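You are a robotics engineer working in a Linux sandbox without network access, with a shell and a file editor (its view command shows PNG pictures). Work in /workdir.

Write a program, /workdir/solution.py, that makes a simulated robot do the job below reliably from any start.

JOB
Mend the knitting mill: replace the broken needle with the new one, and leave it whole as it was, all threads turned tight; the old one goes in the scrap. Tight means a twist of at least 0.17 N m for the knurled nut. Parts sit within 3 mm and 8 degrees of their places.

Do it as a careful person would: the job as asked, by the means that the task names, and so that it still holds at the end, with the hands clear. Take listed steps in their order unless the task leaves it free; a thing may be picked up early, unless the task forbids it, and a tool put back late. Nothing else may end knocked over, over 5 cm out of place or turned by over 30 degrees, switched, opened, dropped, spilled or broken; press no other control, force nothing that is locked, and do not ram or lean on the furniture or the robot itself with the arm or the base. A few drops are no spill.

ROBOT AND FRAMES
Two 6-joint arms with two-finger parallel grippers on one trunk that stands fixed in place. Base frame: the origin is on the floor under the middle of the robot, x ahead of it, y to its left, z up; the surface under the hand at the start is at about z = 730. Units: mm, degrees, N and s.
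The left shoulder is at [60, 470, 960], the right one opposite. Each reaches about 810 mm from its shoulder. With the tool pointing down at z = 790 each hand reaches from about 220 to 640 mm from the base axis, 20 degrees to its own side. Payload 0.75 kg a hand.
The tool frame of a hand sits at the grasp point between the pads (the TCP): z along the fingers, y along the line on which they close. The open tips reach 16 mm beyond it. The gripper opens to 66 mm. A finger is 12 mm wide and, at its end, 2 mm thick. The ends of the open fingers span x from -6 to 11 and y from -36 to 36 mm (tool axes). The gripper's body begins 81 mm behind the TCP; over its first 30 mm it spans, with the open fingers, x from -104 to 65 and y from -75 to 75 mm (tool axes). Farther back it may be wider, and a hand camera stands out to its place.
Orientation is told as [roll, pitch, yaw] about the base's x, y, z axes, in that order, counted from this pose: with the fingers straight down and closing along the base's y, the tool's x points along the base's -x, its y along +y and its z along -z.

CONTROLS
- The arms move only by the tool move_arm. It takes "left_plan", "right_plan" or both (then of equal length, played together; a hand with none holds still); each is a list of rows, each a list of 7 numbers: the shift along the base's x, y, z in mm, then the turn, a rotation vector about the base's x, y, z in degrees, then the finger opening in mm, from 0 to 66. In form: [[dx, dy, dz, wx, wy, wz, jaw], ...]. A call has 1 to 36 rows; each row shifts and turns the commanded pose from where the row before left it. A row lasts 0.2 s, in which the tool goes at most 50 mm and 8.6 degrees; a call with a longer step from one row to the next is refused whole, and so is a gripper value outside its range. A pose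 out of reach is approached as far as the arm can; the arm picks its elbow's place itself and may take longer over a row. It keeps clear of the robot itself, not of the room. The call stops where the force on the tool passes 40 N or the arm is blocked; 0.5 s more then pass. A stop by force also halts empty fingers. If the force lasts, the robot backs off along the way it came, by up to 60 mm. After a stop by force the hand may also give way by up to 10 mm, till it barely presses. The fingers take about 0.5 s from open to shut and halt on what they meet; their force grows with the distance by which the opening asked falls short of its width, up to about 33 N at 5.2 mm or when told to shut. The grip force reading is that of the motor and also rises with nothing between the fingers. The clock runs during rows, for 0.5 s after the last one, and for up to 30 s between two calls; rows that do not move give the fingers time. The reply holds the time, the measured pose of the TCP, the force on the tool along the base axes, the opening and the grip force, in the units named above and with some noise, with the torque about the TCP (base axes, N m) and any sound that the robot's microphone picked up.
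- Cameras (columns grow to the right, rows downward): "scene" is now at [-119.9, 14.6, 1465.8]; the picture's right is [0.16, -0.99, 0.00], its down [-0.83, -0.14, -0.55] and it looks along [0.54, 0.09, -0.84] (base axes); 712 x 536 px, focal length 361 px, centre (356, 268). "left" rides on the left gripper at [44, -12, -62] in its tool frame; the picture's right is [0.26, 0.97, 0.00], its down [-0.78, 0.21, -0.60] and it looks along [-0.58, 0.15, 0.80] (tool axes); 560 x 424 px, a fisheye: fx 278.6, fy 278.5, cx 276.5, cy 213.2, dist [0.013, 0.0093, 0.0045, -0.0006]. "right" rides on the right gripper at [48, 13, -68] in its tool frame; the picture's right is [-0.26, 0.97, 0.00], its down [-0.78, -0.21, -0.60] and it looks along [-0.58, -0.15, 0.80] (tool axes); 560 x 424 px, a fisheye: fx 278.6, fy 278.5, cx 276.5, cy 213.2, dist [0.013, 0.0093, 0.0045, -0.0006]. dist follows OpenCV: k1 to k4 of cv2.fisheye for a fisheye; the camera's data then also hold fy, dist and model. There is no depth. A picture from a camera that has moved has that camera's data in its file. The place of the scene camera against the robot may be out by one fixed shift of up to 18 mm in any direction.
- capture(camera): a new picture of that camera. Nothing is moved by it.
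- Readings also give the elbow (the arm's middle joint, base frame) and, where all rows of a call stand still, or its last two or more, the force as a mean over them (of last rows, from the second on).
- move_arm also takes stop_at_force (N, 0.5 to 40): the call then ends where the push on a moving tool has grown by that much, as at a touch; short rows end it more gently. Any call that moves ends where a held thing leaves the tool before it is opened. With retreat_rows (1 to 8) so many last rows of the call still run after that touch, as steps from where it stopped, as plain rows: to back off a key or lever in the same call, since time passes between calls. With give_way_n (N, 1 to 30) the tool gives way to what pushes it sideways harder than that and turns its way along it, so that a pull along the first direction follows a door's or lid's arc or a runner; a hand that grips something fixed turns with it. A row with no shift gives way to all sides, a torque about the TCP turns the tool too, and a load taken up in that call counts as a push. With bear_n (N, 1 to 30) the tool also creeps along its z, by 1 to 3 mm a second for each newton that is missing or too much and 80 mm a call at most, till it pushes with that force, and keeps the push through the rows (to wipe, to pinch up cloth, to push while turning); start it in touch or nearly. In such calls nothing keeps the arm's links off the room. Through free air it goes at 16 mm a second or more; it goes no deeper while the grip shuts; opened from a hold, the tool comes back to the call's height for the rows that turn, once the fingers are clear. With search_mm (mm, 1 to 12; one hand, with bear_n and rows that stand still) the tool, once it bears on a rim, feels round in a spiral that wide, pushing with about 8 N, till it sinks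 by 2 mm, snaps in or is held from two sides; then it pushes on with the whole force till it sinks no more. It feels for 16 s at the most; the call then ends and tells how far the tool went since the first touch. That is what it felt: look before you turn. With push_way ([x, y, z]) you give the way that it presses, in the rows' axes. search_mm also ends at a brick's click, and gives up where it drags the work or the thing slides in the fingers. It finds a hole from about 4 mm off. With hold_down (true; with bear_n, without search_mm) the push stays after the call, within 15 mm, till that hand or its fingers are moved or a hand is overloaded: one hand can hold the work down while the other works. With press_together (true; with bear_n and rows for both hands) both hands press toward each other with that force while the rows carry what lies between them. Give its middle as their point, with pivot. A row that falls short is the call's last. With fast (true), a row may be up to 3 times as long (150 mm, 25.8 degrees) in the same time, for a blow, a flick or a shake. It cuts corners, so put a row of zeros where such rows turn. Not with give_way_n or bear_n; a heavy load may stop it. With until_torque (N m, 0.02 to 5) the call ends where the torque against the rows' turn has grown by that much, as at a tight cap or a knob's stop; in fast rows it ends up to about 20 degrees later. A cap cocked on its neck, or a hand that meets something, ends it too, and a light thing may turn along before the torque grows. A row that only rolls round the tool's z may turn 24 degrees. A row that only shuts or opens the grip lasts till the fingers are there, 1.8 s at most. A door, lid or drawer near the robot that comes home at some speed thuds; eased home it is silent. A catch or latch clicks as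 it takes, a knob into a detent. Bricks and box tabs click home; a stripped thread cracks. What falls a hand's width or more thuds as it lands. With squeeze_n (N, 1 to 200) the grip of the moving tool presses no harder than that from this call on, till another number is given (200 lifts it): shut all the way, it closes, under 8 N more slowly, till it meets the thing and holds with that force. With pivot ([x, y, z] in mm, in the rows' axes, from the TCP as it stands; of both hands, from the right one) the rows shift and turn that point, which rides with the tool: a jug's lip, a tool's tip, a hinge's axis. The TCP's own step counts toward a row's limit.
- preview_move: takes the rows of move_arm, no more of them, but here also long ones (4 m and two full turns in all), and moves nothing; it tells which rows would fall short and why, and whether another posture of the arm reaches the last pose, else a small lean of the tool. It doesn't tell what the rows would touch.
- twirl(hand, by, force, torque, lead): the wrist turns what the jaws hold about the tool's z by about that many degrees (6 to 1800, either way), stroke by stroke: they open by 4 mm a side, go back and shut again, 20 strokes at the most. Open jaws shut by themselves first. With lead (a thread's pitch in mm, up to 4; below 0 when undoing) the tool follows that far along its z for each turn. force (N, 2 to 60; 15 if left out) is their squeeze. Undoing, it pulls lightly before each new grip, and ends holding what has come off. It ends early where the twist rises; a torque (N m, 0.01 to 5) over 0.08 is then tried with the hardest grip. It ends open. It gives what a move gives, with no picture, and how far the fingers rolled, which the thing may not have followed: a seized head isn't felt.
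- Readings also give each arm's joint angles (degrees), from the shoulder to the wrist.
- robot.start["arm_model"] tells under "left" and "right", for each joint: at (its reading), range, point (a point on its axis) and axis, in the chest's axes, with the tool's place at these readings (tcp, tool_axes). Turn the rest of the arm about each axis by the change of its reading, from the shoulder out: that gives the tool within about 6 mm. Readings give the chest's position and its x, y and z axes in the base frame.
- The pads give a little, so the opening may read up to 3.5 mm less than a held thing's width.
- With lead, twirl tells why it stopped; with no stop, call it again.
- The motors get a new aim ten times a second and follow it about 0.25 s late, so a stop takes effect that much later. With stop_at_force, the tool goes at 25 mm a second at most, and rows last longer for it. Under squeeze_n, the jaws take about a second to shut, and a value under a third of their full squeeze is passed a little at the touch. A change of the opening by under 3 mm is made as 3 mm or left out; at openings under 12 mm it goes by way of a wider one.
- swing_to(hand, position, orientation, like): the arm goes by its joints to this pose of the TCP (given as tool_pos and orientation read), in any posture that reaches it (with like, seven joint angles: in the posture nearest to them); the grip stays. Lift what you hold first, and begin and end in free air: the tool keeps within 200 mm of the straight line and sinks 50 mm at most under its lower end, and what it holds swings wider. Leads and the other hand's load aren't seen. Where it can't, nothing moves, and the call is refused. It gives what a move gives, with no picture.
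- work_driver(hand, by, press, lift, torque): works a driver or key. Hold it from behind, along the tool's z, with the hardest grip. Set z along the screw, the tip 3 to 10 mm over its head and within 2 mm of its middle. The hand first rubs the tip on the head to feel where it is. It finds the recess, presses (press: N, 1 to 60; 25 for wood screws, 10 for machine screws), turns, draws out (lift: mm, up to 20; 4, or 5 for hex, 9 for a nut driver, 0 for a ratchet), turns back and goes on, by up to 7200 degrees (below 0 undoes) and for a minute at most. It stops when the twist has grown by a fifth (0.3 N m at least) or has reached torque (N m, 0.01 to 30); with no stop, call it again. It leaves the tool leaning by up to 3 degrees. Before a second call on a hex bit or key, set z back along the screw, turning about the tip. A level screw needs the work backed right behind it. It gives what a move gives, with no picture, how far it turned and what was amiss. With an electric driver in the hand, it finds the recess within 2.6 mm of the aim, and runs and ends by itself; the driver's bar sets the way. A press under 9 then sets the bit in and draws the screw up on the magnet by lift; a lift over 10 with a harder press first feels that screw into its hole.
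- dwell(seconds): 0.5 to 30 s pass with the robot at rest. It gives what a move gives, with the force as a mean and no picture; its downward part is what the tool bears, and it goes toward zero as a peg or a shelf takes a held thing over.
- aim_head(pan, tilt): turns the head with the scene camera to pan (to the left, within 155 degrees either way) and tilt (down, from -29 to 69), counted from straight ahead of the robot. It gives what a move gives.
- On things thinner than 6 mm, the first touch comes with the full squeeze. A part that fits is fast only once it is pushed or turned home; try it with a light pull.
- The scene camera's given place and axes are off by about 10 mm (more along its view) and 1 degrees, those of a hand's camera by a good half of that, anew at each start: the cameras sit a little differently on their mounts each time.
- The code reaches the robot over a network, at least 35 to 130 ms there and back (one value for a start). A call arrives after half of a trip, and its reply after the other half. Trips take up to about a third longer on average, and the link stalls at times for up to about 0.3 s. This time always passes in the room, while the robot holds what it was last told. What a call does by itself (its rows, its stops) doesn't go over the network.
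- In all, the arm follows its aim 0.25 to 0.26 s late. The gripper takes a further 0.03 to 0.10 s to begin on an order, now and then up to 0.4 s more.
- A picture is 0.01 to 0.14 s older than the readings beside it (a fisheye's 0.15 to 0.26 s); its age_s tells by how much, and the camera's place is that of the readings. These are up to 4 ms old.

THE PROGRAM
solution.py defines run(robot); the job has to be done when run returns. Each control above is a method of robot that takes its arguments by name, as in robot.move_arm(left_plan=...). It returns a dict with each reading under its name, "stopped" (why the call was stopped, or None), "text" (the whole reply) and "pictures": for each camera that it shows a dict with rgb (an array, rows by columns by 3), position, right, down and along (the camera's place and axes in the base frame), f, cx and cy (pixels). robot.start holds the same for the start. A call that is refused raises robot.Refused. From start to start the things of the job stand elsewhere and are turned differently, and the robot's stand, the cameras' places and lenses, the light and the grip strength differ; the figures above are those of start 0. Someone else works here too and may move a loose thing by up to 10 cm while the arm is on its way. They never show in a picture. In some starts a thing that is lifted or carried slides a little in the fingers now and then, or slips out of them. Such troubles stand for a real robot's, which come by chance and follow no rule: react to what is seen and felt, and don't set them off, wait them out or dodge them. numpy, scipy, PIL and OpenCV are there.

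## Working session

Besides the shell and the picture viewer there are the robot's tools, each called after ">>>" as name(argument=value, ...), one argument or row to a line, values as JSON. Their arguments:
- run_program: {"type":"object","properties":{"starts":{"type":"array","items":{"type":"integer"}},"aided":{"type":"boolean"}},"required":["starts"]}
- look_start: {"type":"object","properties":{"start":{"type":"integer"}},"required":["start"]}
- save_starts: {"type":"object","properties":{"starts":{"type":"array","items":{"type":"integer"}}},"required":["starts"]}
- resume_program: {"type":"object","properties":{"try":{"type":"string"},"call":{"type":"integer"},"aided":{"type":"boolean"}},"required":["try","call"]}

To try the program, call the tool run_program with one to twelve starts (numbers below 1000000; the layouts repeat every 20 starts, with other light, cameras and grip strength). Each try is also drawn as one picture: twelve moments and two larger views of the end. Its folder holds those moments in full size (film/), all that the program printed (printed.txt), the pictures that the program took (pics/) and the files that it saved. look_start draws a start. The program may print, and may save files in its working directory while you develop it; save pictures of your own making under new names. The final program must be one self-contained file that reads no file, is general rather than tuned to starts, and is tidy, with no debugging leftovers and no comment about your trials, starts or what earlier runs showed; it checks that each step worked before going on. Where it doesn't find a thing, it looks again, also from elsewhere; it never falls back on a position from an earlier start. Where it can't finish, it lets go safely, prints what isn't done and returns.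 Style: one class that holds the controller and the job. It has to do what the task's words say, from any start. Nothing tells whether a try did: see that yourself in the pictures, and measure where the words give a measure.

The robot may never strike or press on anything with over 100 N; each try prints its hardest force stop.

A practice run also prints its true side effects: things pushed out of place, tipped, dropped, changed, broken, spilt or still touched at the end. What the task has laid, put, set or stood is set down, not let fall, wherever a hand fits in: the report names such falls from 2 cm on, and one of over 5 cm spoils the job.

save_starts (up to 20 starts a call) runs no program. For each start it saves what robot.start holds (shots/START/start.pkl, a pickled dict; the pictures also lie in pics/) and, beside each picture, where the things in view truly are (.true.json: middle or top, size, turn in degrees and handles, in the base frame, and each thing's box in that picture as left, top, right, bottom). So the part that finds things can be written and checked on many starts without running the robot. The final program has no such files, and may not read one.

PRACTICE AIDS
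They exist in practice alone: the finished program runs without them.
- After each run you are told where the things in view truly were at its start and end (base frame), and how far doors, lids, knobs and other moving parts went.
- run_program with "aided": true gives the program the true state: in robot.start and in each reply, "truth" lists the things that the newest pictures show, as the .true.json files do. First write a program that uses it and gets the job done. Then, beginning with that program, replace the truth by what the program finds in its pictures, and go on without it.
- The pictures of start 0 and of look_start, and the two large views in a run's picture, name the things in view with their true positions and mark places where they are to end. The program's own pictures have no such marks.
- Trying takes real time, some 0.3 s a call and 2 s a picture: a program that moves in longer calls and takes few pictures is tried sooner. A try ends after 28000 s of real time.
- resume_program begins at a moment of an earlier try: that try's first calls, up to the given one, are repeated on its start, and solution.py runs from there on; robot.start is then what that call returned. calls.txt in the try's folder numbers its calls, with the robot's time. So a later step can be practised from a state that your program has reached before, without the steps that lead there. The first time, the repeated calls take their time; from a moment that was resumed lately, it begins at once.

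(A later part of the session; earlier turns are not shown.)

```bash
cd /workdir && cat src/c_vis.py src/d_core.py
```

```text
# Pictures

def tones(rgb):
    """Brightness, redness and blueness, all logarithmic."""
    x = np.log(np.asarray(rgb, np.float32) + 20)
    return np.stack([x.mean(-1), x[..., 0] - x[..., 1], x[..., 2] - x[..., 1]], -1)


TABLE_RGB = np.array([75, 104, 86])
TONE = np.float32([(4.66, -.26, -.16), (5.2, .25, .07), (4.4, .33, .26), (4.75, -.62, -.06), (4.95, -.05, -.15),
                   (5.2, -.05, -.09), (4.7, .14, -.56), (4.35, -.07, -.03), (5, .09, -.35), (4.48, .59, -.14),
                   (5.2, -.08, -.05), (4.15, -.05, -.06)])
SPREAD = np.float32([(.6, .11, .08), (.6, .12, .07), (.55, .16, .14), (.55, .19, .08), (.7, .07, .07), (.5, .07, .07),
                     (.55, .09, .19), (.45, .07, .07), (.5, .08, .12), (.5, .2, .09), (.7, .08, .08), (.5, .07, .07)])


def likeness(tone, colour):
    return (1 + (((tone - TONE[colour]) / SPREAD[colour]) ** 2).sum(-1) / 6) ** -3


def project(lens, P):
    if "dist" in lens:
        r = np.maximum(norm(P[..., :2]), 1e-6)
        a = np.arctan2(r, P[..., 2])
        scale = a * np.polyval([*lens["dist"][::-1], 1], a * a) / r
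    else:
        scale = 1 / np.maximum(P[..., 2], 1e-6)
    return P[..., :2] * scale[..., None] * [lens["f"], lens.get("fy", lens["f"])] + [lens["cx"], lens["cy"]]


def rays_through(lens, pixels):
    xy = (pixels - [lens["cx"], lens["cy"]]) / [lens["f"], lens.get("fy", lens["f"])]
    if "dist" not in lens:
        return unit(np.c_[xy, np.ones(len(xy))])
    a = r = norm(xy)
    for _ in range(5):
        a = r / np.polyval([*lens["dist"][::-1], 1], a * a)
    return np.c_[unit(xy) * np.sin(a)[:, None], np.cos(a)]


def in_view(shot, P):
    size = np.array(shot.rgb.shape[1::-1])
    off = np.abs(project(shot.lens, P) - size / 2)
    return (P[..., 2] > 5) & (off < size / 2 - 5).all(-1) & (norm(off) < (300 if "dist" in shot.lens else np.inf))


def sample(image, pixels):
    return cv2.remap(image, np.float32(pixels), None, cv2.INTER_LINEAR, borderMode=cv2.BORDER_REPLICATE)


def colour_map(shot, colour, blur):
    """How well each pixel matches a colour, compared with the colour that suits it best."""
    if shot.likeness is None:
        tone = tones(cv2.GaussianBlur(shot.rgb, (0, 0), 0.8))
        every = np.array([likeness(tone, c) for c in range(len(TONE))])
        shot.likeness = every / (every.max(0) + 0.05)
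    return cv2.GaussianBlur(shot.likeness[colour], (0, 0), blur)


def outline(shot, own, T, others, spacing=4.0):
    """Samples of the visible edges of a thing at pose T: its points, their pixels, normals and side colours."""
    lens, eye, lines = shot.lens, inv(T)[:3, 3], []
    for solids, inner in own:
        for s in solids:
            lines.append(put(inner, s.lines))
            if s.planes is None and len(s.lines):
                v = (put(inv(inner), eye) - s.centre)[:2]
                a = np.arctan2(v[1], v[0]) + np.array([-1, 1]) * np.arccos(min(1, s.r1 / norm(v)))
                sides = s.centre[:2] + s.r1 * np.c_[np.cos(a), np.sin(a)]
                lines.append(put(inner, [[(*xy, s.z0), (*xy, s.z1)] for xy in sides]))
    lines = np.concatenate(lines)
    P, tangent = along(lines, norm(lines[:, 1] - lines[:, 0]) / norm(lines.mean(1) - eye) * lens["f"] / spacing)
    C = put(T, P)
    far, pixels = norm(C), project(lens, C)
    tangent = project(lens, put(T, P + 0.2 * tangent)) - pixels
    keep = in_view(shot, C) & (norm(tangent) * far / lens["f"] > 0.05)
    P, far, pixels, normal = P[keep], far[keep], pixels[keep], unit(tangent[keep])[:, ::-1] * [-1, 1]
    probes = pixels + np.array([-1.3, -0.08, 0.08, 1.3])[:, None, None] * normal
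    scene = [(solids, T @ inner) for solids, inner in own] + others
    depth, colour, facing, owner = [x.reshape(4, len(P), *x.shape[1:])
                                    for x in cast(scene, rays_through(lens, probes.reshape(-1, 2)))]
    slack = 0.6 + 0.004 * far
    seen = ((np.abs(depth[1:3] - far) < slack) & (owner[1:3] < len(own))).any(0) & (depth[1:3].min(0) > far - slack)
    seen &= (colour[0] == colour[1]) & (colour[2] == colour[3])
    seen &= (colour[1] != colour[2]) | ((facing[1] * facing[2]).sum(1) < 0.7)
    seen &= ~np.isin(colour[1:3], (BLACK, FINGER)).all(0)
    return Record(points=P[seen], pixels=pixels[seen], normal=normal[seen], a=colour[1, seen], b=colour[2, seen])


def match(shot, edge, reach):
    """Offset along each sample's normal to the likeliest edge in the picture, and a weight for it."""
    t = np.arange(-reach - 2, reach + 2.01, 0.5)
    line = edge.pixels[:, None] + t[:, None] * edge.normal[:, None]
    profile = np.mean([sample(shot.rgb, line + k * edge.normal[:, None, ::-1] * [1, -1]) for k in (-1.2, 0, 1.2)], 0)
    tone, a, b = tones(profile), edge.a[:, None], edge.b[:, None]
    before, after = tone[:, :-8], tone[:, 8:]
    slope = norm(profile[:, 6:-2] + profile[:, 5:-3] - profile[:, 3:-5] - profile[:, 2:-6])
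    like = np.maximum(likeness(before, a), 0.15 * (a == GREEN)) * np.maximum(likeness(after, b), 0.15 * (b == GREEN))
    right_way = (a == b) | (((after - before) * (TONE[b] - TONE[a]) * [1, 6, 6]).sum(-1) > 0)
    peak = slope >= ndimage.maximum_filter1d(slope, 3, mode="constant", cval=np.inf)
    faint = 6 + 0.22 * np.exp((before + after)[..., 0] / 2)
    score = peak * right_way * np.sqrt(like) * slope ** 2 / (slope ** 2 + faint ** 2)
    t, i = t[4:-4], np.arange(len(line))
    k = (score * np.exp(-0.5 * (t / reach) ** 2)).argmax(1).clip(1, len(t) - 2)
    lo, mid, hi = slope[i, k - 1], slope[i, k], slope[i, k + 1]
    offset = t[k] + 0.5 * np.clip(0.5 * (lo - hi) / np.minimum(lo - 2 * mid + hi, -1e-6), -1, 1)
    return offset, np.clip(2.5 * score[i, k], 0, 1) * (score[i, k] > 0.05) * np.where(edge.a == edge.b, 0.4, 1)


def refine(shot, own, T, others, prior, cov, reaches=(7, 4, 2.5, 2.5)):
    """Fit a thing's pose to the edges; share tells what part of its outline the picture confirms."""
    stiff = np.linalg.inv(cov)
    for reach in reaches:
        edge = outline(shot, own, T, others, 4.0 if reach > 3 else 3.0)
        border = edge.a != edge.b
        if border.sum() < 8:
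            return Record(T=T, share=0.0, count=0, score=0.0)
        offset, weight = match(shot, edge, reach)
        goal = edge.pixels + offset[:, None] * edge.normal
        for scale in (0.6, 0.4, 0.3, 0.3):
            pixels = project(shot.lens, put(T, edge.points))
            J = np.array([((project(shot.lens, put(T @ D, edge.points)) - pixels) * edge.normal).sum(1)
                          for D in twist(1e-3 * np.eye(6))]).T / 1e-3
            rest = ((goal - pixels) * edge.normal).sum(1)
            w = weight / (1 + (rest / (scale * reach)) ** 2) ** 2 / (0.4 * reach) ** 2
            info, pull = J.T @ (J * w[:, None]), J.T @ (w * rest)
            step = np.linalg.solve(info + stiff, pull - stiff @ untwist(inv(prior) @ T))
            T = T @ twist(step)
    good = (weight > 0.2) & (np.abs(rest) < 0.8 + 0.2 * shot.lens["f"] / norm(put(T, edge.points)))
    return Record(T=T, share=good[border].mean(), count=good[border].sum(), score=rate(shot, edge, T[None], 1.5)[0],
                  info=info, pull=pull - info @ step)


def rate(shot, edge, poses, width):
    """How well the colours on both sides of the edge samples agree with each of the poses; rare colours count more."""
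    i = np.flatnonzero(edge.a != edge.b)
    pair = np.minimum(edge.a[i], edge.b[i]) * len(TONE) + np.maximum(edge.a[i], edge.b[i])
    i = i[np.argsort(pair, kind="stable")]
    ends = np.cumsum(np.bincount(pair)[np.sort(pair)] ** -0.5)
    i = i[np.searchsorted(ends, np.linspace(0, ends[-1], min(2 * len(i), 180)))]
    a, b, score = edge.a[i], edge.b[i], np.zeros(len(poses))
    pixels = project(shot.lens, edge.points[i] @ poses[:, :3, :3].transpose(0, 2, 1) + poses[:, None, :3, 3])
    for colour in set(a) | set(b):
        if (colour, width) not in shot.maps:
            shot.maps[colour, width] = colour_map(shot, colour, 0.6 * width)
        image, k = shot.maps[colour, width], (a == colour) | (b == colour)
        side = np.where(a[k] == colour, -width, width)[:, None] * edge.normal[i[k]]
        contrast = sample(image, pixels[:, k] + side) - sample(image, pixels[:, k] - side)
        score += contrast.sum(1) * (0.4 if colour == GREEN else 1)
    return score / len(i)


def search(shot, own, T, others, cov, rng):
    """Narrow a cloud of poses round T down to the one whose outline suits the colours best."""
    edge = outline(shot, own, T, others)
    if (edge.a != edge.b).sum() < 8:
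        return T
    cloud = rng.multivariate_normal(np.zeros(6), cov, 2500)
    best = T
    for width in (5, 4, 3, 2, 2):
        order = np.argsort(-rate(shot, edge, T @ twist(cloud), width))
        best, elite = T @ twist(cloud[order[0]]), cloud[order[:25]]
        scatter = rng.multivariate_normal(np.zeros(6), 0.6 * np.cov(elite.T) + 0.01 * cov, 700)
        cloud = np.r_[elite, elite[rng.integers(0, 10, 700)] + scatter]
    return best


class Trouble(Exception):
    """A step didn't work out."""


class Mender:
    """The controller and the job."""

    def __init__(self, robot):
        self.robot, self.reply = robot, robot.start
        self.rng = np.random.default_rng(0)
        self.arms = {hand: Record(command=self.read(hand), offset=np.zeros(6), way=np.zeros(6), jaw=66.0,
                                  lags=np.zeros((2, 6)), adrift=True) for hand in HANDS}
        self.eyes = {hand: inv(self.read(hand)) @ self.given(robot.start["pictures"][hand]) for hand in HANDS}
        self.eyes["scene"] = np.eye(4)
        self.gains = {camera: np.ones(3) for camera in self.eyes}
        self.things = make_things()
        self.slot = self.latest = self.table = None
        self.sound, self.mishaps = "", 0
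        self.sheet = np.full(len(GRID[1]) - 1, 600.0)
        keys = [("arm", hand) for hand in HANDS] + [("eye", camera) for camera in self.eyes]
        keys += [("thing", name) for name in self.things]
        self.block = {key: slice(6 * i, 6 * i + 6) for i, key in enumerate(keys)}
        self.cov = np.zeros((6 * len(keys),) * 2)
        for hand in HANDS:
            self.doubt("arm", hand, [1.5, 1.5, 1.5, 2.5, 2, 2])
            self.doubt("eye", hand, [4, 4, 9, 0.5, 0.5, 0.5])
        self.doubt("eye", "scene", [12, 12, 20, 1, 1, 1])

    # What is known

    @staticmethod
    def given(picture):
        U, _, V = np.linalg.svd(np.c_[picture["right"], picture["down"], picture["along"]])
        return pose(picture["position"], U @ V)

    def read(self, hand):
        turned = Rotation.from_euler("xyz", self.reply[hand + "_orientation"], degrees=True).as_matrix()
        return pose(self.reply[hand + "_tool_pos"], turned) @ DOWN

    def joints(self, hand):
        return inverse(hand, self.read(hand))

    def opening(self, hand):
        return self.reply[hand + "_opening"]

    def where(self, name):
        """True pose of a hand's tool or of a thing."""
        if name in HANDS:
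            return forward(name, self.joints(name) + self.arms[name].offset)
        thing = self.things[name]
        return self.where(thing.parent) @ thing.T if thing.parent else thing.T

    def known(self, name):
        return name in (None, *HANDS) or self.things[name].T is not None and self.known(self.things[name].parent)

    def parts_on(self, parent):
        return [name for name, thing in self.things.items() if thing.parent == parent and thing.T is not None]

    def doubt(self, kind, name, sigma, frame=np.eye(4)):
        """Allow for unknown shifts and turns of this size, along and about the axes of a frame."""
        J = np.array([untwist(frame @ D @ inv(frame)) for D in twist(0.01 * np.diag(sigma))]).T / 0.01
        self.cov[self.block[kind, name], self.block[kind, name]] += J @ J.T

    def settle(self, name, parent, T, sigma=np.zeros(6)):
        """Note where a thing is now: on the table (no parent), in a hand or on another thing."""
        thing, block = self.things[name], self.block["thing", name]
        thing.parent, thing.T = parent, T
        self.cov[block], self.cov[:, block] = 0, 0
        self.doubt("thing", name, sigma)

    def loosen(self, name, shift, angle):
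        """Allow for a thing having slid on the table, between the pads or in its seat."""
        thing = self.things[name]
        if thing.parent is None:
            self.doubt("thing", name, [shift, shift, 0, 0, 0, angle], pose((0, 0, 0), thing.T[:3, :3].T))
        elif thing.parent in HANDS:
            self.doubt("thing", name, np.repeat([shift, angle], 3) * [0.2, 0.07, 0.2, 0.2, 0.5, 0.2], inv(thing.T))
            self.doubt("thing", name, [0, 0, 0.6 * shift, 0, 0, 0], inv(self.where(name)))
        else:
            self.doubt("thing", name, np.repeat([shift / 4, angle / 2], 3))

    def nudge(self, key, d):
        kind, name = key
        if kind == "arm":
            self.arms[name].offset = self.arms[name].offset + d
        elif kind == "eye":
            self.eyes[name] = self.eyes[name] @ twist(d)
        else:
            self.things[name].T = self.things[name].T @ twist(d)

    def viewpoint(self, shot):
        return (self.where(shot.camera) if shot.camera in HANDS else shot.given) @ self.eyes[shot.camera]

    def seen_from(self, shot, name):
        return inv(self.viewpoint(shot)) @ self.where(name)

    def sensitivity(self, shot, name):
        """Change of a thing's pose in a picture with each of the unknowns."""
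        keys, link = {("eye", shot.camera), ("arm", shot.camera)}, name
        while link:
            keys.add(("arm" if link in HANDS else "thing", link))
            link = None if link in HANDS else self.things[link].parent
        back, J = inv(self.seen_from(shot, name)), np.zeros((6, len(self.cov)))
        for key in sorted(keys & set(self.block)):
            for k, d in enumerate(0.01 * np.eye(6)):
                self.nudge(key, d)
                J[:, self.block[key].start + k] = untwist(back @ self.seen_from(shot, name)) / 0.01
                self.nudge(key, -d)
        return J

    def expected(self, shot, name):
        J = self.sensitivity(shot, name)
        return self.seen_from(shot, name), J @ self.cov @ J.T + np.diag(FIT_NOISE ** 2)

    def fuse(self, shot, name, fit):
        """Iterated Kalman update with a fitted pose."""
        soften = np.linalg.inv(np.eye(6) + fit.info * FIT_NOISE ** 2)
        info, pull, done = soften @ fit.info, soften @ fit.pull, np.zeros(len(self.cov))
        for _ in range(3):
            J = self.sensitivity(shot, name)
            gain = self.cov @ J.T @ np.linalg.inv(np.eye(6) + info @ J @ self.cov @ J.T)
            total = gain @ (pull - info @ (untwist(inv(fit.T) @ self.seen_from(shot, name)) - J @ done))
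            for key, block in self.block.items():
                if total[block].any():
                    self.nudge(key, total[block] - done[block])
            done = total
        self.cov -= gain @ info @ J @ self.cov
        self.cov = (self.cov + self.cov.T) / 2

    # Seeing

    def capture(self, camera):
        return self.develop(camera, self.robot.capture(camera=camera)["pictures"][camera])

    def develop(self, camera, picture):
        """Balance a picture's colours on the green table."""
        shot = Record(camera=camera, lens=picture, given=self.given(picture), rgb=np.float32(picture["rgb"]),
                      likeness=None, maps={})
        C = put(inv(self.viewpoint(shot)), np.mgrid[280:600:8, -300:400:8, TABLE_Z:TABLE_Z + 1].reshape(3, -1).T)
        C = C[in_view(shot, C)]
        C = C[cast(self.split(shot, None)[1], unit(C))[1] == GREEN]
        if len(C) > 150:
            rgb = sample(cv2.blur(shot.rgb, (5, 5)), project(picture, C)[None])[0]
            green = -tones(rgb)[:, 1:].sum(1)
            self.gains[camera] = TABLE_RGB / np.median(rgb[green >= np.percentile(green, 80) - 0.15], 0).clip(5)
        shot.rgb = shot.rgb * np.float32(self.gains[camera])
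        return shot

    def split(self, shot, name):
        """The shapes that move with a thing, in its frame, and all other shapes, in the camera's frame."""
        back = inv(self.viewpoint(shot))
        shapes = {hand: finger_shape(self.opening(hand)) + palm_shape() * (hand != shot.camera) for hand in HANDS}
        shapes.update({n: thing.shape for n, thing in self.things.items()})
        own = [(shapes.pop(name), np.eye(4))] if name else []
        if name in self.things:
            own += [(shapes.pop(part), self.things[part].T) for part in self.parts_on(name)]
        return own, [(shape, back @ self.where(n)) for n, shape in shapes.items() if self.known(n)]

    def measure(self, shot, name, T, cov):
        """Best fit of a thing near the pose T in the camera's frame."""
        own, others = self.split(shot, name)
        fit = refine(shot, own, T, others, T, cov)
        corners = corners_of(own[0][0])[::3]
        jitter = T @ twist(self.rng.multivariate_normal(np.zeros(6), cov, 12))
        spread = np.mean([norm(project(shot.lens, put(D, corners)) - project(shot.lens, put(T, corners))) for D in jitter])
        if spread > 3 and fit.share < 0.8:
            other = refine(shot, own, search(shot, own, T, others, cov, self.rng), others, T, cov)
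            fit = max(fit, other, key=lambda f: f.score)
        return fit

    def sight(self, shot, name, least=FAIR_FIT):
        """Find a thing near where it is thought to be, and learn from that; gives the fit or None."""
        T, cov = self.expected(shot, name)
        fit = self.measure(shot, name, T, cov)
        jump = untwist(inv(T) @ fit.T)
        far = jump @ np.linalg.solve(cov, jump) > 30
        if name in self.things and (fit.share < SURE_FIT or far):
            before = self.cov.copy()
            self.loosen(name, 12, 7)
            wider = self.measure(shot, name, *self.expected(shot, name))
            if wider.share > GOOD_FIT and (wider.share > fit.share + 0.1 and wider.count > fit.count or far):
                fit = wider
            else:
                self.cov = before
        if fit.share < least:
            return None
        self.fuse(shot, name, fit)
        return fit

    def spot(self, shot, name, headings=(), ground=GREEN):
        """Find a thing anywhere on the table, or on the ring, in any way that it can rest."""
        thing, eye, level = self.things[name], self.viewpoint(shot), LEVELS[ground]
        own, others = self.split(shot, name)
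        colour = PINK if name == "mill" and "ring" in self.parts_on(name) else thing.shape[0].colour
        marks = np.concatenate([put(T, s.corners) for shape, T in own for s in shape if s.colour == colour])
        middle, size = (marks.min(0) + marks.max(0)) / 2, np.ptp(marks, axis=0)
        rests = [pose(-put(rest, middle) * [1, 1, 0]) @ rest for rest in thing.rests]
        plane = np.moveaxis(np.mgrid[170:680:3.0, -520:560:3.0, 0:1], 0, -1)[:, :, 0]
        C = put(inv(eye), plane + UP * (level + put(rests[-1], middle)[2]))
        hidden = cast(others + [(PLATFORM, inv(eye))], unit(C.reshape(-1, 3)))[1].reshape(C.shape[:2]) != ground
        if shot.camera in HANDS:
            bare = sample(colour_map(shot, ground, 0.5), project(shot.lens, C)) > 0.4
            hidden |= ~ndimage.binary_dilation(bare, iterations=6) | (norm(C) > 450)
            hidden |= ~ndimage.binary_erosion(self.table, iterations=3)[cells_of(plane.clip([320, -999, 0]))]
        hidden |= plane[..., 0] > np.interp(plane[..., 1], GRID[1][1:], self.sheet)
        image = sample(colour_map(shot, colour, 0.5), project(shot.lens, C))
        image *= in_view(shot, C) & ~ndimage.binary_dilation(hidden)
        width = np.median(size) / 9 + 1
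        blob = np.subtract(*[ndimage.gaussian_filter(image, k * width, mode="constant") for k in (1, 2.5)])
        peaks = np.argwhere((blob == ndimage.maximum_filter(blob, int(3 * width))) & (blob > 0.03))

        def sweep(point, span, keep):
            """Fits for the best few of all rests and headings round a point of the table."""
            place = inv(eye) @ pose(point)
            shifts = twist(np.mgrid[-span:span:11j, -span:span:11j, 0:1, 0:1, 0:1, -12:12:5j].reshape(6, -1).T)
            guesses = []
            for rest in rests:
                for yaw in headings or range(0, thing.period if abs(rest[2, 2]) > 0.9 else 360, 30):
                    edge = outline(shot, own, place @ turn("z", yaw) @ rest, others)
                    if (edge.a != edge.b).sum() >= 8:
                        cloud = place @ turn("z", yaw) @ shifts @ rest
                        score = rate(shot, edge, cloud, 2)
                        guesses.append((score.max(), cloud[score.argmax()], rest))
            for _, T, rest in sorted(guesses, key=lambda g: -g[0])[:keep]:
                self.settle(name, None, eye @ T)
                self.loosen(name, 4, 5)
                yield self.measure(shot, name, *self.expected(shot, name)), rest

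        fits = [f for i, j in sorted(peaks, key=lambda p: -blob[tuple(p)])[:3]
                for f in sweep(plane[i, j] + UP * level, 8 + size.max() / 6, 1)]
        if fits:
            fit, rest = max(fits, key=lambda f: f[0].score)
            fits += sweep(np.r_[(eye @ fit.T @ inv(rest))[:2, 3], level], 8, 4)
            fit, rest = max(fits, key=lambda f: f[0].score)
        if not fits or fit.share < GOOD_FIT:
            self.settle(name, None, None)
            return False
        place = eye @ fit.T @ inv(rest)
        yaw = heading(place)
        if name == "ring":
            yaw += 180 * round((heading(thing.last) - yaw) / 180)
        self.settle(name, None, flat(*place[:2, 3], level, yaw) @ rest)
        self.loosen(name, 30, 20)
        self.fuse(shot, name, fit)
        return True
```

```bash
cd /workdir && cat src/e_move.py
```

```text
    # Moving

    def anchor(self, hand):
        """Set the robot's commanded pose, which it never tells, to a known one. The hand has to be in free air."""
        arm, q = self.arms[hand], self.joints(hand)
        T = forward(hand, q + lags(q).mean(0))
        place, angles = T[:3, 3].round(1), Rotation.from_matrix((T @ DOWN)[:3, :3]).as_euler("xyz", degrees=True).round(1)
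        self.reply = self.robot.swing_to(hand=hand, position=place.tolist(), orientation=angles.tolist(),
                                         like=self.reply[hand + "_joint angles"])
        arm.command = pose(place, Rotation.from_euler("xyz", angles, degrees=True).as_matrix()) @ DOWN
        arm.lags, arm.adrift = np.zeros((2, 6)), False

    def play(self, hand, aims, rest=2, turn_step=8):
        """Send the tool through the poses of these joint aims; False if the robot stopped short."""
        arm, rows = self.arms[hand], []
        command = arm.command
        for goal in [forward(hand, aim) for aim in aims]:
            d = gap(command, goal)
            for remaining in range(int(max(norm(d[:3]) / 45, norm(d[3:]) / turn_step)) + 1, 0, -1):
                rows.append((gap(command, goal) / remaining).round(1))
                command = moved(command, rows[-1])
        rows += [np.zeros(6)] * rest
        for plan in [rows[first:first + 36] for first in range(0, len(rows), 36)]:
            before = self.joints(hand)
            self.reply = self.robot.move_arm(**{hand + "_plan": [[*row.tolist(), arm.jaw] for row in plan]})
            self.sound = self.reply.get("heard") or self.sound
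            self.doubt("arm", hand, 0.04 * np.sqrt(np.abs(self.joints(hand) - before) / [10, 10, 10, 10, 10, 100]))
            for row in plan:
                arm.command = moved(arm.command, row)
            if self.reply["stopped"] or "out of reach" in self.reply["text"]:
                for side in HANDS if self.reply["stopped"] else [hand]:
                    self.arms[side].command, self.arms[side].adrift = self.read(side), True
                return False
        return True

    def follow(self, hand, path, push=None, rest=2):
        """Lead the joints through true angles, with the aims set ahead by their lag and by a downward push."""
        arm, q, aims = self.arms[hand], self.joints(hand), []
        flex = -(push or 0) * jacobian(hand, path[-1], np.zeros(3))[2] * 0.18 / np.pi / STIFFNESS
        for wanted in np.array(path) - arm.offset:
            turning = np.abs(wanted - q) > 0.05
            arm.way, q = np.where(turning, np.sign(wanted - q), arm.way), np.where(turning, wanted, q)
            sides = (1 + np.outer([-1, 1], arm.way)) / 2
            aims.append(wanted + (sides * (lags(wanted) + arm.lags)).sum(0) + flex)
        done = self.play(hand, aims, rest)
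        if done and push is None:
            miss = (wanted - self.joints(hand)).clip(-1.5, 1.5)
            arm.lags = arm.lags + (0.2 + 0.8 * sides) * miss * np.where(np.abs(miss) > 0.5, 0.7, 0.35)
        return done

    def roll(self, hand, angle):
        """Turn the wrist alone to an angle."""
        aim = inverse(hand, self.arms[hand].command)
        angles = np.linspace(aim[5], angle, int(abs(angle - aim[5]) / 23) + 2)[1:]
        return self.play(hand, [np.r_[aim[:5], a] for a in angles], turn_step=23.5)

    def line(self, hand, T, step=20.0, push=None, rest=2):
        start = self.where(hand)
        d = gap(start, T)
        count = int(max(norm(d[:3]) / step, norm(d[3:]) / 6)) + 1
        path = [inverse(hand, moved(start, d * k / count)) for k in range(1, count + 1)]
        if leeway(path[-1]) < -4:
            raise Trouble(f"the {hand} hand can't reach")
        return self.follow(hand, path, push=push, rest=rest)

    def reach(self, hand, T, tolerance, point=np.eye(4), tries=6):
        """Correct the tool's pose till a point that it carries is within the tolerance."""
        for _ in range(tries):
            miss = gap(self.where(hand) @ point, T @ point) * [1, 1, 0.4, 0.8, 0.8, 0.8]
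            if max(norm(miss[:3]), norm(miss[3:])) < tolerance:
                return True
            self.line(hand, T)
        return False

    def jaws(self, hand, opening):
        self.arms[hand].jaw = float(opening)
        self.play(hand, [], rest=4)

    def room(self, hand, opening, ignore=(), carried=None, other=None):
        """A function that tells how far the hand at a pose, with what it carries, keeps from everything else."""
        carried = {name: self.things[name].T for name in self.parts_on(hand)} if carried is None else carried
        mine = [(finger_shape(opening) + palm_shape(), np.eye(4))] + [(self.things[n].shape, T) for n, T in carried.items()]
        fixed = [(thing.shape, self.where(name)) for name, thing in self.things.items()
                 if self.known(name) and name not in (*ignore, *carried) and thing.parent != hand]
        if partner(hand) not in ignore:
            fixed.append((finger_shape(self.opening(partner(hand))) + palm_shape(), self.where(partner(hand))))
        fixed = [(shape, inv(T), put(T, skin(shape))) for shape, T in fixed + (other or [])]
        corners = np.concatenate([put(T, s.corners) for shape, T in mine for s in shape])

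        def clearance(tool):
            tips, back = put(tool, corners), inv(tool)
            height = tips[:, 2] - TABLE_Z
            sheet = np.interp(tips[:, 1], GRID[1][1:], self.sheet) + 0.2 * height - tips[:, 0]
            least = distance(PLATFORM, tips, min(height.min(), np.maximum(sheet - 10, height - 280).min(), 60))
            for shape, into, points in fixed:
                least = distance(shape, put(into, tips), least)
                for own, T in mine:
                    least = distance(own, put(inv(T) @ back, points), least)
            return least
        return clearance

    def travel(self, hand, T, margin=18.0):
        """Go by the joints to a pose in free air, in as low an arch as keeps clear."""
        clearance = self.room(hand, max(self.opening(hand), self.arms[hand].jaw))
        if self.arms[hand].adrift and clearance(self.where(hand)) > 15:
            self.anchor(hand)
        start, end = self.joints(hand) + self.arms[hand].offset, inverse(hand, T)
        if leeway(end) < -2:
            raise Trouble(f"the {hand} hand can't reach")
        margin = min(margin, clearance(self.where(hand)) - 3, clearance(T) - 3)
        for least, lift in product((margin, min(margin / 2, margin - 3)), (0, 8, 16, 26, 38)):
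            count = int(max(np.abs(end - start) / [3.5, 3.5, 5, 6, 6, 6]) + lift / 3) + 2
            s = np.linspace(0, 1, count + 1)[1:, None]
            path = start + (end - start) * (s - np.sin(2 * np.pi * s) / 8) - lift * np.sin(np.pi * s) * np.eye(6)[1]
            if all(clearance(forward(hand, q)) > least for q in path[::-2]):
                if not self.follow(hand, path):
                    raise Trouble(f"the {hand} arm was stopped on its way")
                return
        raise Trouble(f"the {hand} hand has no clear way")

    def withdraw(self, hand):
        """Take a hand to its own side, out of the other's way and out of the head's view."""
        side = np.sign(SHOULDER[hand][1])
        T = flat(290, 400 * side, 1010, -15 * side) @ DOWN
        if norm(gap(self.where(hand), T)[:3]) > 40:
            self.travel(hand, T)

    def face(self, hand, target, away, swing, slant=0):
        """Point the hand at a place, leaning by about the slant, so that its camera has a clear view of it."""
        clearance = self.room(hand, 66)
        for extra, lean in product((0, 40, 90, 140), sorted(range(0, 61, 12), key=lambda a: abs(a - slant))):
            T = grasp(target, bearing(hand, target), lean) @ turn("z", -swing) @ pose((0, 0, -away - extra))
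            if leeway(inverse(hand, T)) > 12 and clearance(T) > 45:
                return self.travel(hand, T)
        raise Trouble(f"the {hand} hand has no place to look from")
```

```bash
cd /workdir && cat src/f_skill.py
```

```text
    # Planning

    @staticmethod
    def ease(hand, T, lift):
        """How comfortably a hand takes a pose, backs away and rises from it, or minus infinity if it can't."""
        if put(T, FINGERS)[:, 2].min() < TABLE_Z:
            return -np.inf
        q = inverse(hand, T)
        least = min(leeway(q), leeway(inverse(hand, raised(T, lift))), leeway(inverse(hand, T @ pose((0, 0, -50)))) + 3, 24)
        return least - 25 * T[2, 2] - abs(q[5]) / 30 if least > 3 else -np.inf

    def holds(self, name, parent=None, goals=(), count=4, taker=None):
        """Some ways to take a part and bring it to one of these poses on a parent, the best first.

        A taker is a hand that gets the part from the other one.
        """
        thing, ways, found = self.things[name], [], []
        start, base = self.where(name), self.where(parent) if parent else np.eye(4)
        others = [*thing.spare, *thing.pinches * (thing.parent is None and not taker)] * (parent != "mill")
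        grasps = [(G, 0) for G in thing.grasps] + [(G, 50) for G in others]
        for hand in [taker] if taker else [thing.parent] if thing.parent in HANDS else HANDS:
            clearance, held = self.room(hand, thing.opening, (name, partner(hand)), {}), thing.parent == hand and not taker
            for G, flaw in [(inv(thing.T), 0)] if held else grasps:
                first = [] if held or taker else [start @ G]
                merit = min((self.ease(hand, T, thing.clear + 25) for T in first), default=99)
                for goal in (goals or [None]) if merit > -np.inf else ():
                    last = [] if goal is None else [base @ goal @ G]
                    flatness = 0 if goal is None else 40 * (1 - abs(goal[2, 2]))
                    least = min([merit] + [self.ease(hand, T, thing.clear + 25) for T in last])
                    ways.append((least + flatness - flaw, hand, G, goal, first + last, clearance))
        for merit, hand, G, goal, tools, clearance in sorted(ways, key=lambda way: -way[0]):
            if merit == -np.inf or sum(way.merit >= merit + 20 for way in found) >= count:
                break
            if any(way.hand == hand and way.G is G for way in found):
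                continue
            space = min((clearance(T @ pose((0, 0, -back))) for T in tools for back in (0, 15)), default=5)
            if space > 0.5:
                found.append(Record(merit=merit + 4 * min(space, 5), hand=hand, G=G, goal=goal))
        return sorted(found, key=lambda way: -way.merit)

    def meeting(self, name, giver, taker):
        """A pose of a part in the air at which it can pass from one grasp to another, or None."""
        body = finger_shape(self.things[name].opening) + palm_shape()
        between, points = inv(giver.G) @ taker.G, skin(body)
        for T in (between, between @ pose((0, 0, -25)), pose((0, 0, 25)) @ between):
            if any(distance(body, put(D, points), 4) < 3.5 for D in (T, inv(T))):
                return None
        turns = Rotation.random(20000, self.rng).as_matrix()
        inward = [(turns @ way.G[:3, 2]) @ unit(np.array([1, -2 * np.sign(SHOULDER[way.hand][1]), -2])) for way in (giver, taker)]
        places = [pose((self.rng.uniform(340, 440), self.rng.uniform(-80, 80), 1000), R)
                  for R in turns[np.argsort(-np.minimum(*inward))[:200]]]
        merits = [min(self.ease(way.hand, P @ way.G, 0) for way in (giver, taker)) for P in places]
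        return places[np.argmax(merits)] if max(merits) > 0 else None

    def relay(self, name, parent, goals):
        """Ways in which the hands hold a part in turn, till one of them can bring it to its goal."""
        def extended(way, chains):
            for taker, *later in chains:
                meeting = self.meeting(name, way, taker) if taker.hand != way.hand else None
                if meeting is not None:
                    return [way, Record(**vars(taker), meeting=meeting), *later]

        ends = [way for hand in HANDS for way in self.holds(name, parent, goals, 99, hand)]
        starts, chains = self.holds(name, count=99), [[way] for way in sorted(ends, key=lambda way: -way.merit)]
        for _ in range(3):
            for chain in filter(None, (extended(way, chains) for way in starts)):
                return chain
            ways = [Record(hand=hand, G=G) for hand in HANDS for G in self.things[name].spare]
            chains = list(filter(None, (extended(way, chains) for way in ways)))
        return []

    def presses(self, hand, point):
        """Poses in which a hand's shut fingers bear on a point of the mill, the best first."""
        clearance, point, found = self.room(hand, 0, [partner(hand)]), put(self.where("mill"), point), []
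        for swing, lean, roll in product((-30, 0, 30), (5, 20, 35, 50, 65), (-40, 0, 40)):
            T = grasp(point, bearing(hand, point) + swing, lean) @ turn("z", roll)
            tips = put(T, FINGERS)
            T = pose(point - tips[tips[:, 2] < tips[:, 2].min() + 1].mean(0)) @ T
            if self.ease(hand, T, 40) > -np.inf and clearance(raised(T, 8)) > 5.5:
                found.append((self.ease(hand, T, 40), T))
        return [T for _, T in sorted(found, key=lambda way: -way[0])]

    def with_helper(self, name, ways):
        """The way to take a part that leaves the other hand the best place to hold the mill down, and that place."""
        body, found = finger_shape(self.things[name].opening) + palm_shape(), []
        points = {hand: [(abs(angle), T) for angle in (-30, -45, -60, 65, -75, 78, -105, 105, -118, 120)
                         for T in self.presses(partner(hand), put(turn("z", angle), (69, 0, 90)))]
                  for hand in {way.hand for way in ways}}
        for way in ways:
            tool = self.where(name) @ way.G
            swept = [(body, T) for T in (tool, raised(tool, 40), tool @ pose((0, 0, -45)))]
            clearance = self.room(partner(way.hand), 0, [*self.things, way.hand], other=swept)
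            angle, T = next(((angle, T) for angle, T in points[way.hand] if clearance(T) > 16), (None, None))
            if angle:
                found.append((way.merit - angle / 3, way, inv(self.where("mill")) @ T))
        if not found:
            raise Trouble(f"the hands can't hold the mill and the {name}")
        return max(found, key=lambda choice: choice[0])[1:]

    def footprint(self, name, T):
        points, middle = skin(self.things[name].shape)[::5], corners_of(self.things[name].shape).mean(0)
        return put(T, np.r_[points, (points[::3] + middle) / 2, [middle]])[:, :2]

    def elbow_room(self, name, spared=()):
        """A function that tells how far a part at a pose keeps from all else on the table and from the table's ends."""
        others = [self.footprint(n, self.where(n)) for n, thing in self.things.items()
                  if n != name and self.known(n) and thing.parent not in HANDS]
        away = ndimage.distance_transform_edt(np.histogram2d(*np.concatenate(others + list(spared)).T, GRID)[0] == 0)
        away = CELL * np.minimum(away, 3 * ndimage.distance_transform_edt(np.pad(self.table, 1))[1:-1, 1:-1])
        own = np.c_[self.footprint(name, np.eye(4)), np.zeros(len(self.footprint(name, np.eye(4))))]
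        return lambda T: away[cells_of(put(T, own))].min()

    def parking(self, name):
        """A way to take a part and to set it on the table, well away from all else and from the ring's place."""
        thing, now = self.things[name], self.where(name)
        ring_follows = name in NUTS and self.things["ring"].parent == "mill"
        room = self.elbow_room(name, [self.footprint("ring", self.parking("ring").goal)] if ring_follows else [])
        for (lay, rest), way in product(thing.lays, self.holds(name, count=12)):
            clearance, found = self.room(way.hand, thing.opening, (name, partner(way.hand)), {}), []
            for x, y, swing in product(range(280, 541, 20), range(-500, 501, 20), (-40, -20, 0, 20, 40)):
                shift = bearing(way.hand, np.array([x, y, 0])) - bearing(way.hand, now[:3, 3])
                P = flat(x, y, TABLE_Z, heading(now @ inv(lay)) + shift + swing)
                if room(P @ rest) > 20:
                    merit = min(room(P @ rest), 70) / 2.5 - norm(P[:2, 3] - now[:2, 3]) / 40 + min(x - 340, 0) / 6
                    found.append((merit + self.ease(way.hand, P @ lay @ way.G, 60), P))
            for merit, P in sorted(found, key=lambda place: -place[0]):
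                if merit > -np.inf and clearance(raised(P @ lay @ way.G, 20)) > 20:
                    way.goal, way.rest = P @ lay, P @ rest
                    return way
        raise Trouble(f"there is no room on the table for the {name}")

    # Handling

    def root(self, name):
        parent = self.things[name].parent
        return self.root(parent) if parent in self.things else name

    def look(self, hand, *names):
        for name in self.parts_on(hand):
            self.check_grip(hand, name)
        shot = self.capture(hand)
        for name in names:
            if not self.sight(shot, name):
                raise Trouble(f"the {name} isn't where it was")

    def close_in(self, hand, name, G, opening):
        """Bring the hand before a pose on a thing, and look at the thing from there."""
        if self.where(partner(hand))[2, 3] < 990 and self.arms[partner(hand)].jaw:
            self.withdraw(partner(hand))
        self.arms[hand].jaw = float(opening)
        for _ in range(3):
            T = self.where(name) @ G @ pose((0, 0, -45))
            self.travel(hand, T)
            self.look(hand, self.root(name))
            if norm(gap(T, self.where(name) @ G @ pose((0, 0, -45)))[:3]) < 12:
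                return

    def holding(self, hand, name):
        return min(abs(self.opening(hand) - width) for width in self.things[name].widths) < 2.5

    def check_grip(self, hand, name):
        if not self.holding(hand, name):
            raise Trouble(f"the {name} isn't between the fingers")

    def take_over(self, hand, name, G):
        """Note that the fingers have shut on a part, which squares it but for its place between the pads."""
        off = untwist(inv(self.where(name) @ G) @ self.where(hand)) * [1, 0, 1, 0, 1, 0]
        self.loosen(self.root(name), 1, 0.5)
        self.settle(name, hand, inv(G @ twist(off)))
        self.doubt("thing", name, [0.5, 0.3, 0.5, 0.7, 1, 0.7], G)

    def grip(self, hand, name, G):
        self.close_in(hand, name, G, self.things[name].opening)
        T = self.where(name) @ G
        self.reach(hand, T @ pose((0, 0, -30)), 1.3)
        self.line(hand, T, step=8)
        if norm(gap(self.where(hand), T)[:3]) > 9:
            raise Trouble(f"the fingers can't get round the {name}")
        self.reach(hand, T, 1.0, tries=3)
        if put(T, FINGERS)[:, 2].min() < TABLE_Z + 1.2:
            self.line(hand, raised(T, -3), push=0)
        self.jaws(hand, 0)
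        self.check_grip(hand, name)

    def touch(self, hand, P):
        """Set the shut fingers on the mill, at a pose in its frame."""
        self.close_in(hand, "mill", raised(P, 25) @ pose((0, 0, 25)), 0)
        self.reach(hand, raised(self.where("mill") @ P, 10), 1.3)
        self.line(hand, raised(self.where("mill") @ P, -2), push=0)
        self.loosen("mill", 1, 0.5)

    def press(self, hand, P, force):
        """Bear on the mill at a pose in its frame; False if the robot's own force limit ended that."""
        done = self.line(hand, raised(self.where("mill") @ P, -2), push=force, rest=4)
        if norm(gap(self.where("mill") @ P, self.where(hand))[:3]) > 8:
            raise Trouble(f"the {hand} hand slid off the mill")
        return done

    def hold_down(self, hand, P, force):
        while not self.press(hand, P, force) and force > 2:
            force -= 2

    def lift_off(self, hand):
        """Take the fingers off what they press on, and away."""
        self.line(hand, raised(self.where(hand), 30), push=0)
        self.arms[hand].jaw = 30.0
        self.withdraw(hand)

    def draw(self, hand, name, P, height, most):
        """Pull a part straight up to a height over the pose P, harder only while it stays put."""
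        start, helper, pull, now = self.where(hand), self.where(partner(hand)), 0.0, gap(P, self.where(name))[2]
        while now < height:
            step = np.clip(height + 2 - now, 6, 12 if now > 3.5 else 6)
            self.line(hand, raised(P, now + step) @ inv(self.things[name].T), push=-pull)
            before, now = now, gap(P, self.where(name))[2]
            pull = 0.0 if now - before > 3 else pull + 2.0
            if pull > most or gap(helper, self.where(partner(hand)))[2] > 2.5:
                self.line(hand, start, push=0)
                return False
        return True

    def rise(self, hand, name, seat):
        """Lead the ring up along the needles, well centred, since it would catch under their hooks."""
        thing = self.things[name]
        for height in range(thing.mouth + 4, thing.clear, 11):
            self.look(hand, "mill", name)
            self.reach(hand, self.where("mill") @ raised(seat, height) @ inv(thing.T), 0.9, thing.T)
        self.line(hand, raised(self.where(hand), 20))

    def lift(self, hand, name, G, most=8):
        """Take the gripped part off the place where it is."""
        thing = self.things[name]
        parent, T = thing.parent, thing.T
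        self.take_over(hand, name, G)
        if not self.draw(hand, name, self.where(name), thing.mouth if parent else 8, most):
            self.settle(name, parent, T)
            return False
        thing.seats = [(parent, T)] if parent else []
        if parent == "mill":
            self.rise(hand, name, T)
        else:
            self.line(hand, raised(self.where(hand), 20))
        self.check_grip(hand, name)
        return True

    def pick_up(self, name, way):
        if self.things[name].parent not in HANDS:
            self.grip(way.hand, name, way.G)
            if not self.lift(way.hand, name, way.G):
                raise Trouble(f"the {name} won't come")

    def hand_over(self, name, way):
        giver, thing = partner(way.hand), self.things[name]
        self.withdraw(way.hand)
        self.travel(giver, way.meeting @ inv(thing.T))
        self.check_grip(giver, name)
        self.grip(way.hand, name, way.G)
        self.take_over(way.hand, name, way.G)
        self.jaws(giver, thing.opening)
        self.line(giver, self.where(giver) @ pose((0, 0, -50)), step=10)
        self.withdraw(giver)
        self.check_grip(way.hand, name)

    def fetch(self, name, parent=None, goals=()):
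        """Get a part into a hand that can bring it to one of these poses on a parent."""
        stands = self.things[name].parent is None and self.where(name)[2, 2] > 0.9
        ways = self.holds(name, parent, goals)[:1] or not stands and self.relay(name, parent, goals)
        if not ways:
            self.park(name)
            ways = self.holds(name, parent, goals)[:1] or self.relay(name, parent, goals)
        if not ways:
            raise Trouble(f"no hand can carry the {name}")
        self.pick_up(name, ways[0])
        for way in ways[1:]:
            self.hand_over(name, way)
        return ways[-1]

    def sink(self, hand, name, P, height, most, mouth=-99):
        """Lower a part to a height over the pose P, pushing harder only while it stays put.

        Below the mouth of a seat, the part is left to find its own way.
        """
        push, now = 0.0, gap(P, self.where(name))[:3]
        while now[2] > height + 1:
            aim = pose((*(0.7 * now[:2] * (now[2] < mouth - 3)), now[2] - np.clip(now[2] - height, 4, 7)))
            self.line(hand, aim @ P @ inv(self.things[name].T), push=push)
            self.check_grip(hand, name)
            before, now = now, gap(P, self.where(name))[:3]
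            push += 2.0 * (before[2] - now[2] < 1.5)
            if push > most:
                return False
        return True

    def enter(self, hand, name, seat):
        """Lead a part into the mouth of its seat on the mill, feeling round it if need be."""
        thing = self.things[name]
        thing.seats.append(("mill", seat))

        def tool(T, height):
            return self.where("mill") @ raised(T, height) @ inv(thing.T)

        self.travel(hand, tool(seat, thing.clear + 16))
        self.look(hand, "mill", name)
        if thing.clear > thing.mouth:
            self.reach(hand, tool(seat, thing.clear + 5), 1.2, thing.T)
        for attempt in range(10):
            shifted = pose(0.8 * np.sqrt(max(attempt - 1, 0)) * turn("z", 137 * attempt)[:3, 0]) @ seat
            self.line(hand, tool(shifted, thing.mouth + 5))
            self.look(hand, "mill", name)
            self.reach(hand, tool(shifted, thing.mouth + 4), 0.9, thing.T)
            if self.sink(hand, name, self.where("mill") @ shifted, thing.inside, 2, thing.mouth):
                return
            self.loosen(name, 3, 3)
        raise Trouble(f"the {name} won't go into its seat")

    def let_go(self, hand, name, parent, T, sigma=np.zeros(6)):
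        self.line(hand, self.where(hand), push=0)
        self.jaws(hand, self.things[name].opening)
        self.settle(name, parent, T, sigma)
        self.line(hand, self.where(hand) @ pose((0, 0, -45)), step=10)

    def seat(self, hand, name, seat, most=4, tolerance=3):
        """Put the part in the hand into its seat, let go, and see that it sits there."""
        self.enter(hand, name, seat)
        self.sink(hand, name, self.where("mill") @ seat, 1, most, self.things[name].mouth)
        self.let_go(hand, name, "mill", seat, [1, 1, 2, 1, 1, 1])
        self.look(hand, "mill", name)
        off = untwist(inv(seat) @ self.things[name].T)
        if norm(off[:3]) > tolerance or norm(off[3:]) > 5:
            raise Trouble(f"the {name} doesn't sit in its place")
        self.settle(name, "mill", seat)

    def park(self, name):
        """Stand a part on a free place of the table."""
        thing, way = self.things[name], self.parking(name)
        hand, P = way.hand, way.goal
        self.pick_up(name, way)
        self.travel(hand, raised(P @ inv(thing.T), 25))
        self.look(hand, name)
        self.line(hand, raised(P @ inv(thing.T), 7))
        self.sink(hand, name, P, -2, 0)
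        off = gap(P, self.where(name))
        self.let_go(hand, name, None, moved(way.rest, off * [1, 1, 0, 0, 0, 1]))
        self.loosen(name, 1.5, 2)
        thing.seats = []
        self.look(hand, name)

    def over_nut(self, name):
        """Bring a hand's open fingers round a nut on its stud; tell which hand that is."""
        for way in self.holds(name, count=1):
            self.close_in(way.hand, name, way.G, self.things[name].opening)
            self.line(way.hand, self.where(name) @ way.G, step=8)
            return way.hand
        raise Trouble(f"no hand can turn the {name}")

    def regrip(self, hand, name, wrist):
        """Open the fingers round a nut, wind the wrist to an angle, centre them on the nut and shut them again."""
        self.jaws(hand, self.things[name].opening)
        self.roll(hand, wrist)
        self.look(hand, "mill")
        T = forward(hand, np.r_[inverse(hand, self.where(name) @ self.things[name].grasps[0])[:5], wrist])
        if norm(gap(self.where(hand), T)[:2]) > 7:
            raise Trouble("the mill has moved")
        self.reach(hand, T, 1.2, tries=3)
        self.jaws(hand, 0)
        self.check_grip(hand, name)

    def nut_height(self, name):
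        return self.things[name].T[2, 3] - HOME[name][2, 3]

    def turn_nut(self, hand, name, wrist):
        """Turn the gripped nut till the wrist is at an angle, and note how high that leaves it on its thread."""
        before = self.joints(hand)[5]
        self.roll(hand, wrist)
        height = self.nut_height(name) - PITCH * (self.joints(hand)[5] - before) / 360
        self.things[name].T = raised(HOME[name], np.clip(height, 0, THREAD))
        self.loosen("mill", 1, 0.5)

    def tighten(self, hand, name):
        """Turn the gripped nut on for a stroke, in ever smaller steps as it comes home; True once it is tight.

        A twist that stays firm without rising counts too: it is as much as the fingers and the mill's feet can bear.
        """
        twists = [0.0] * 8
        while self.joints(hand)[5] < STROKE - 5:
            step = 2 if twists[-1] > SNUG else max(12, 360 * (self.nut_height(name) - 1) / PITCH)
            self.turn_nut(hand, name, min(inverse(hand, self.arms[hand].command)[5] + step, STROKE))
            twists.append(self.reply[hand + "_moment"][2])
            if np.median(twists[-3:]) > TIGHT or np.mean(twists[-8:]) > FIRM:
                return True
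        return False

    def get_clear(self, hand):
        """Back a hand away from the work, with the part that it still holds."""
        for name in self.parts_on(hand):
            if not self.holding(hand, name):
                self.lose(name)
        if self.room(hand, self.opening(hand))(self.where(hand)) < 25:
            if not self.parts_on(hand):
                self.jaws(hand, min(self.opening(hand) + 10, 66))
                self.line(hand, raised(self.where(hand), 5) @ pose((0, 0, -45)), step=10, push=0)
            for name in self.parts_on(hand):
                seats = [self.where(parent) @ T for parent, T in self.things[name].seats[-1:] if self.known(parent)]
                P = next((P for P in seats if norm(gap(P, self.where(name))[:2]) < 6), self.where(name))
                if not self.draw(hand, name, P, gap(P, self.where(name))[2] + 35, 6):
                    self.let_go(hand, name, "mill", inv(self.where("mill")) @ self.where(name), [2, 2, 2, 2, 2, 2])
        self.withdraw(hand)
```

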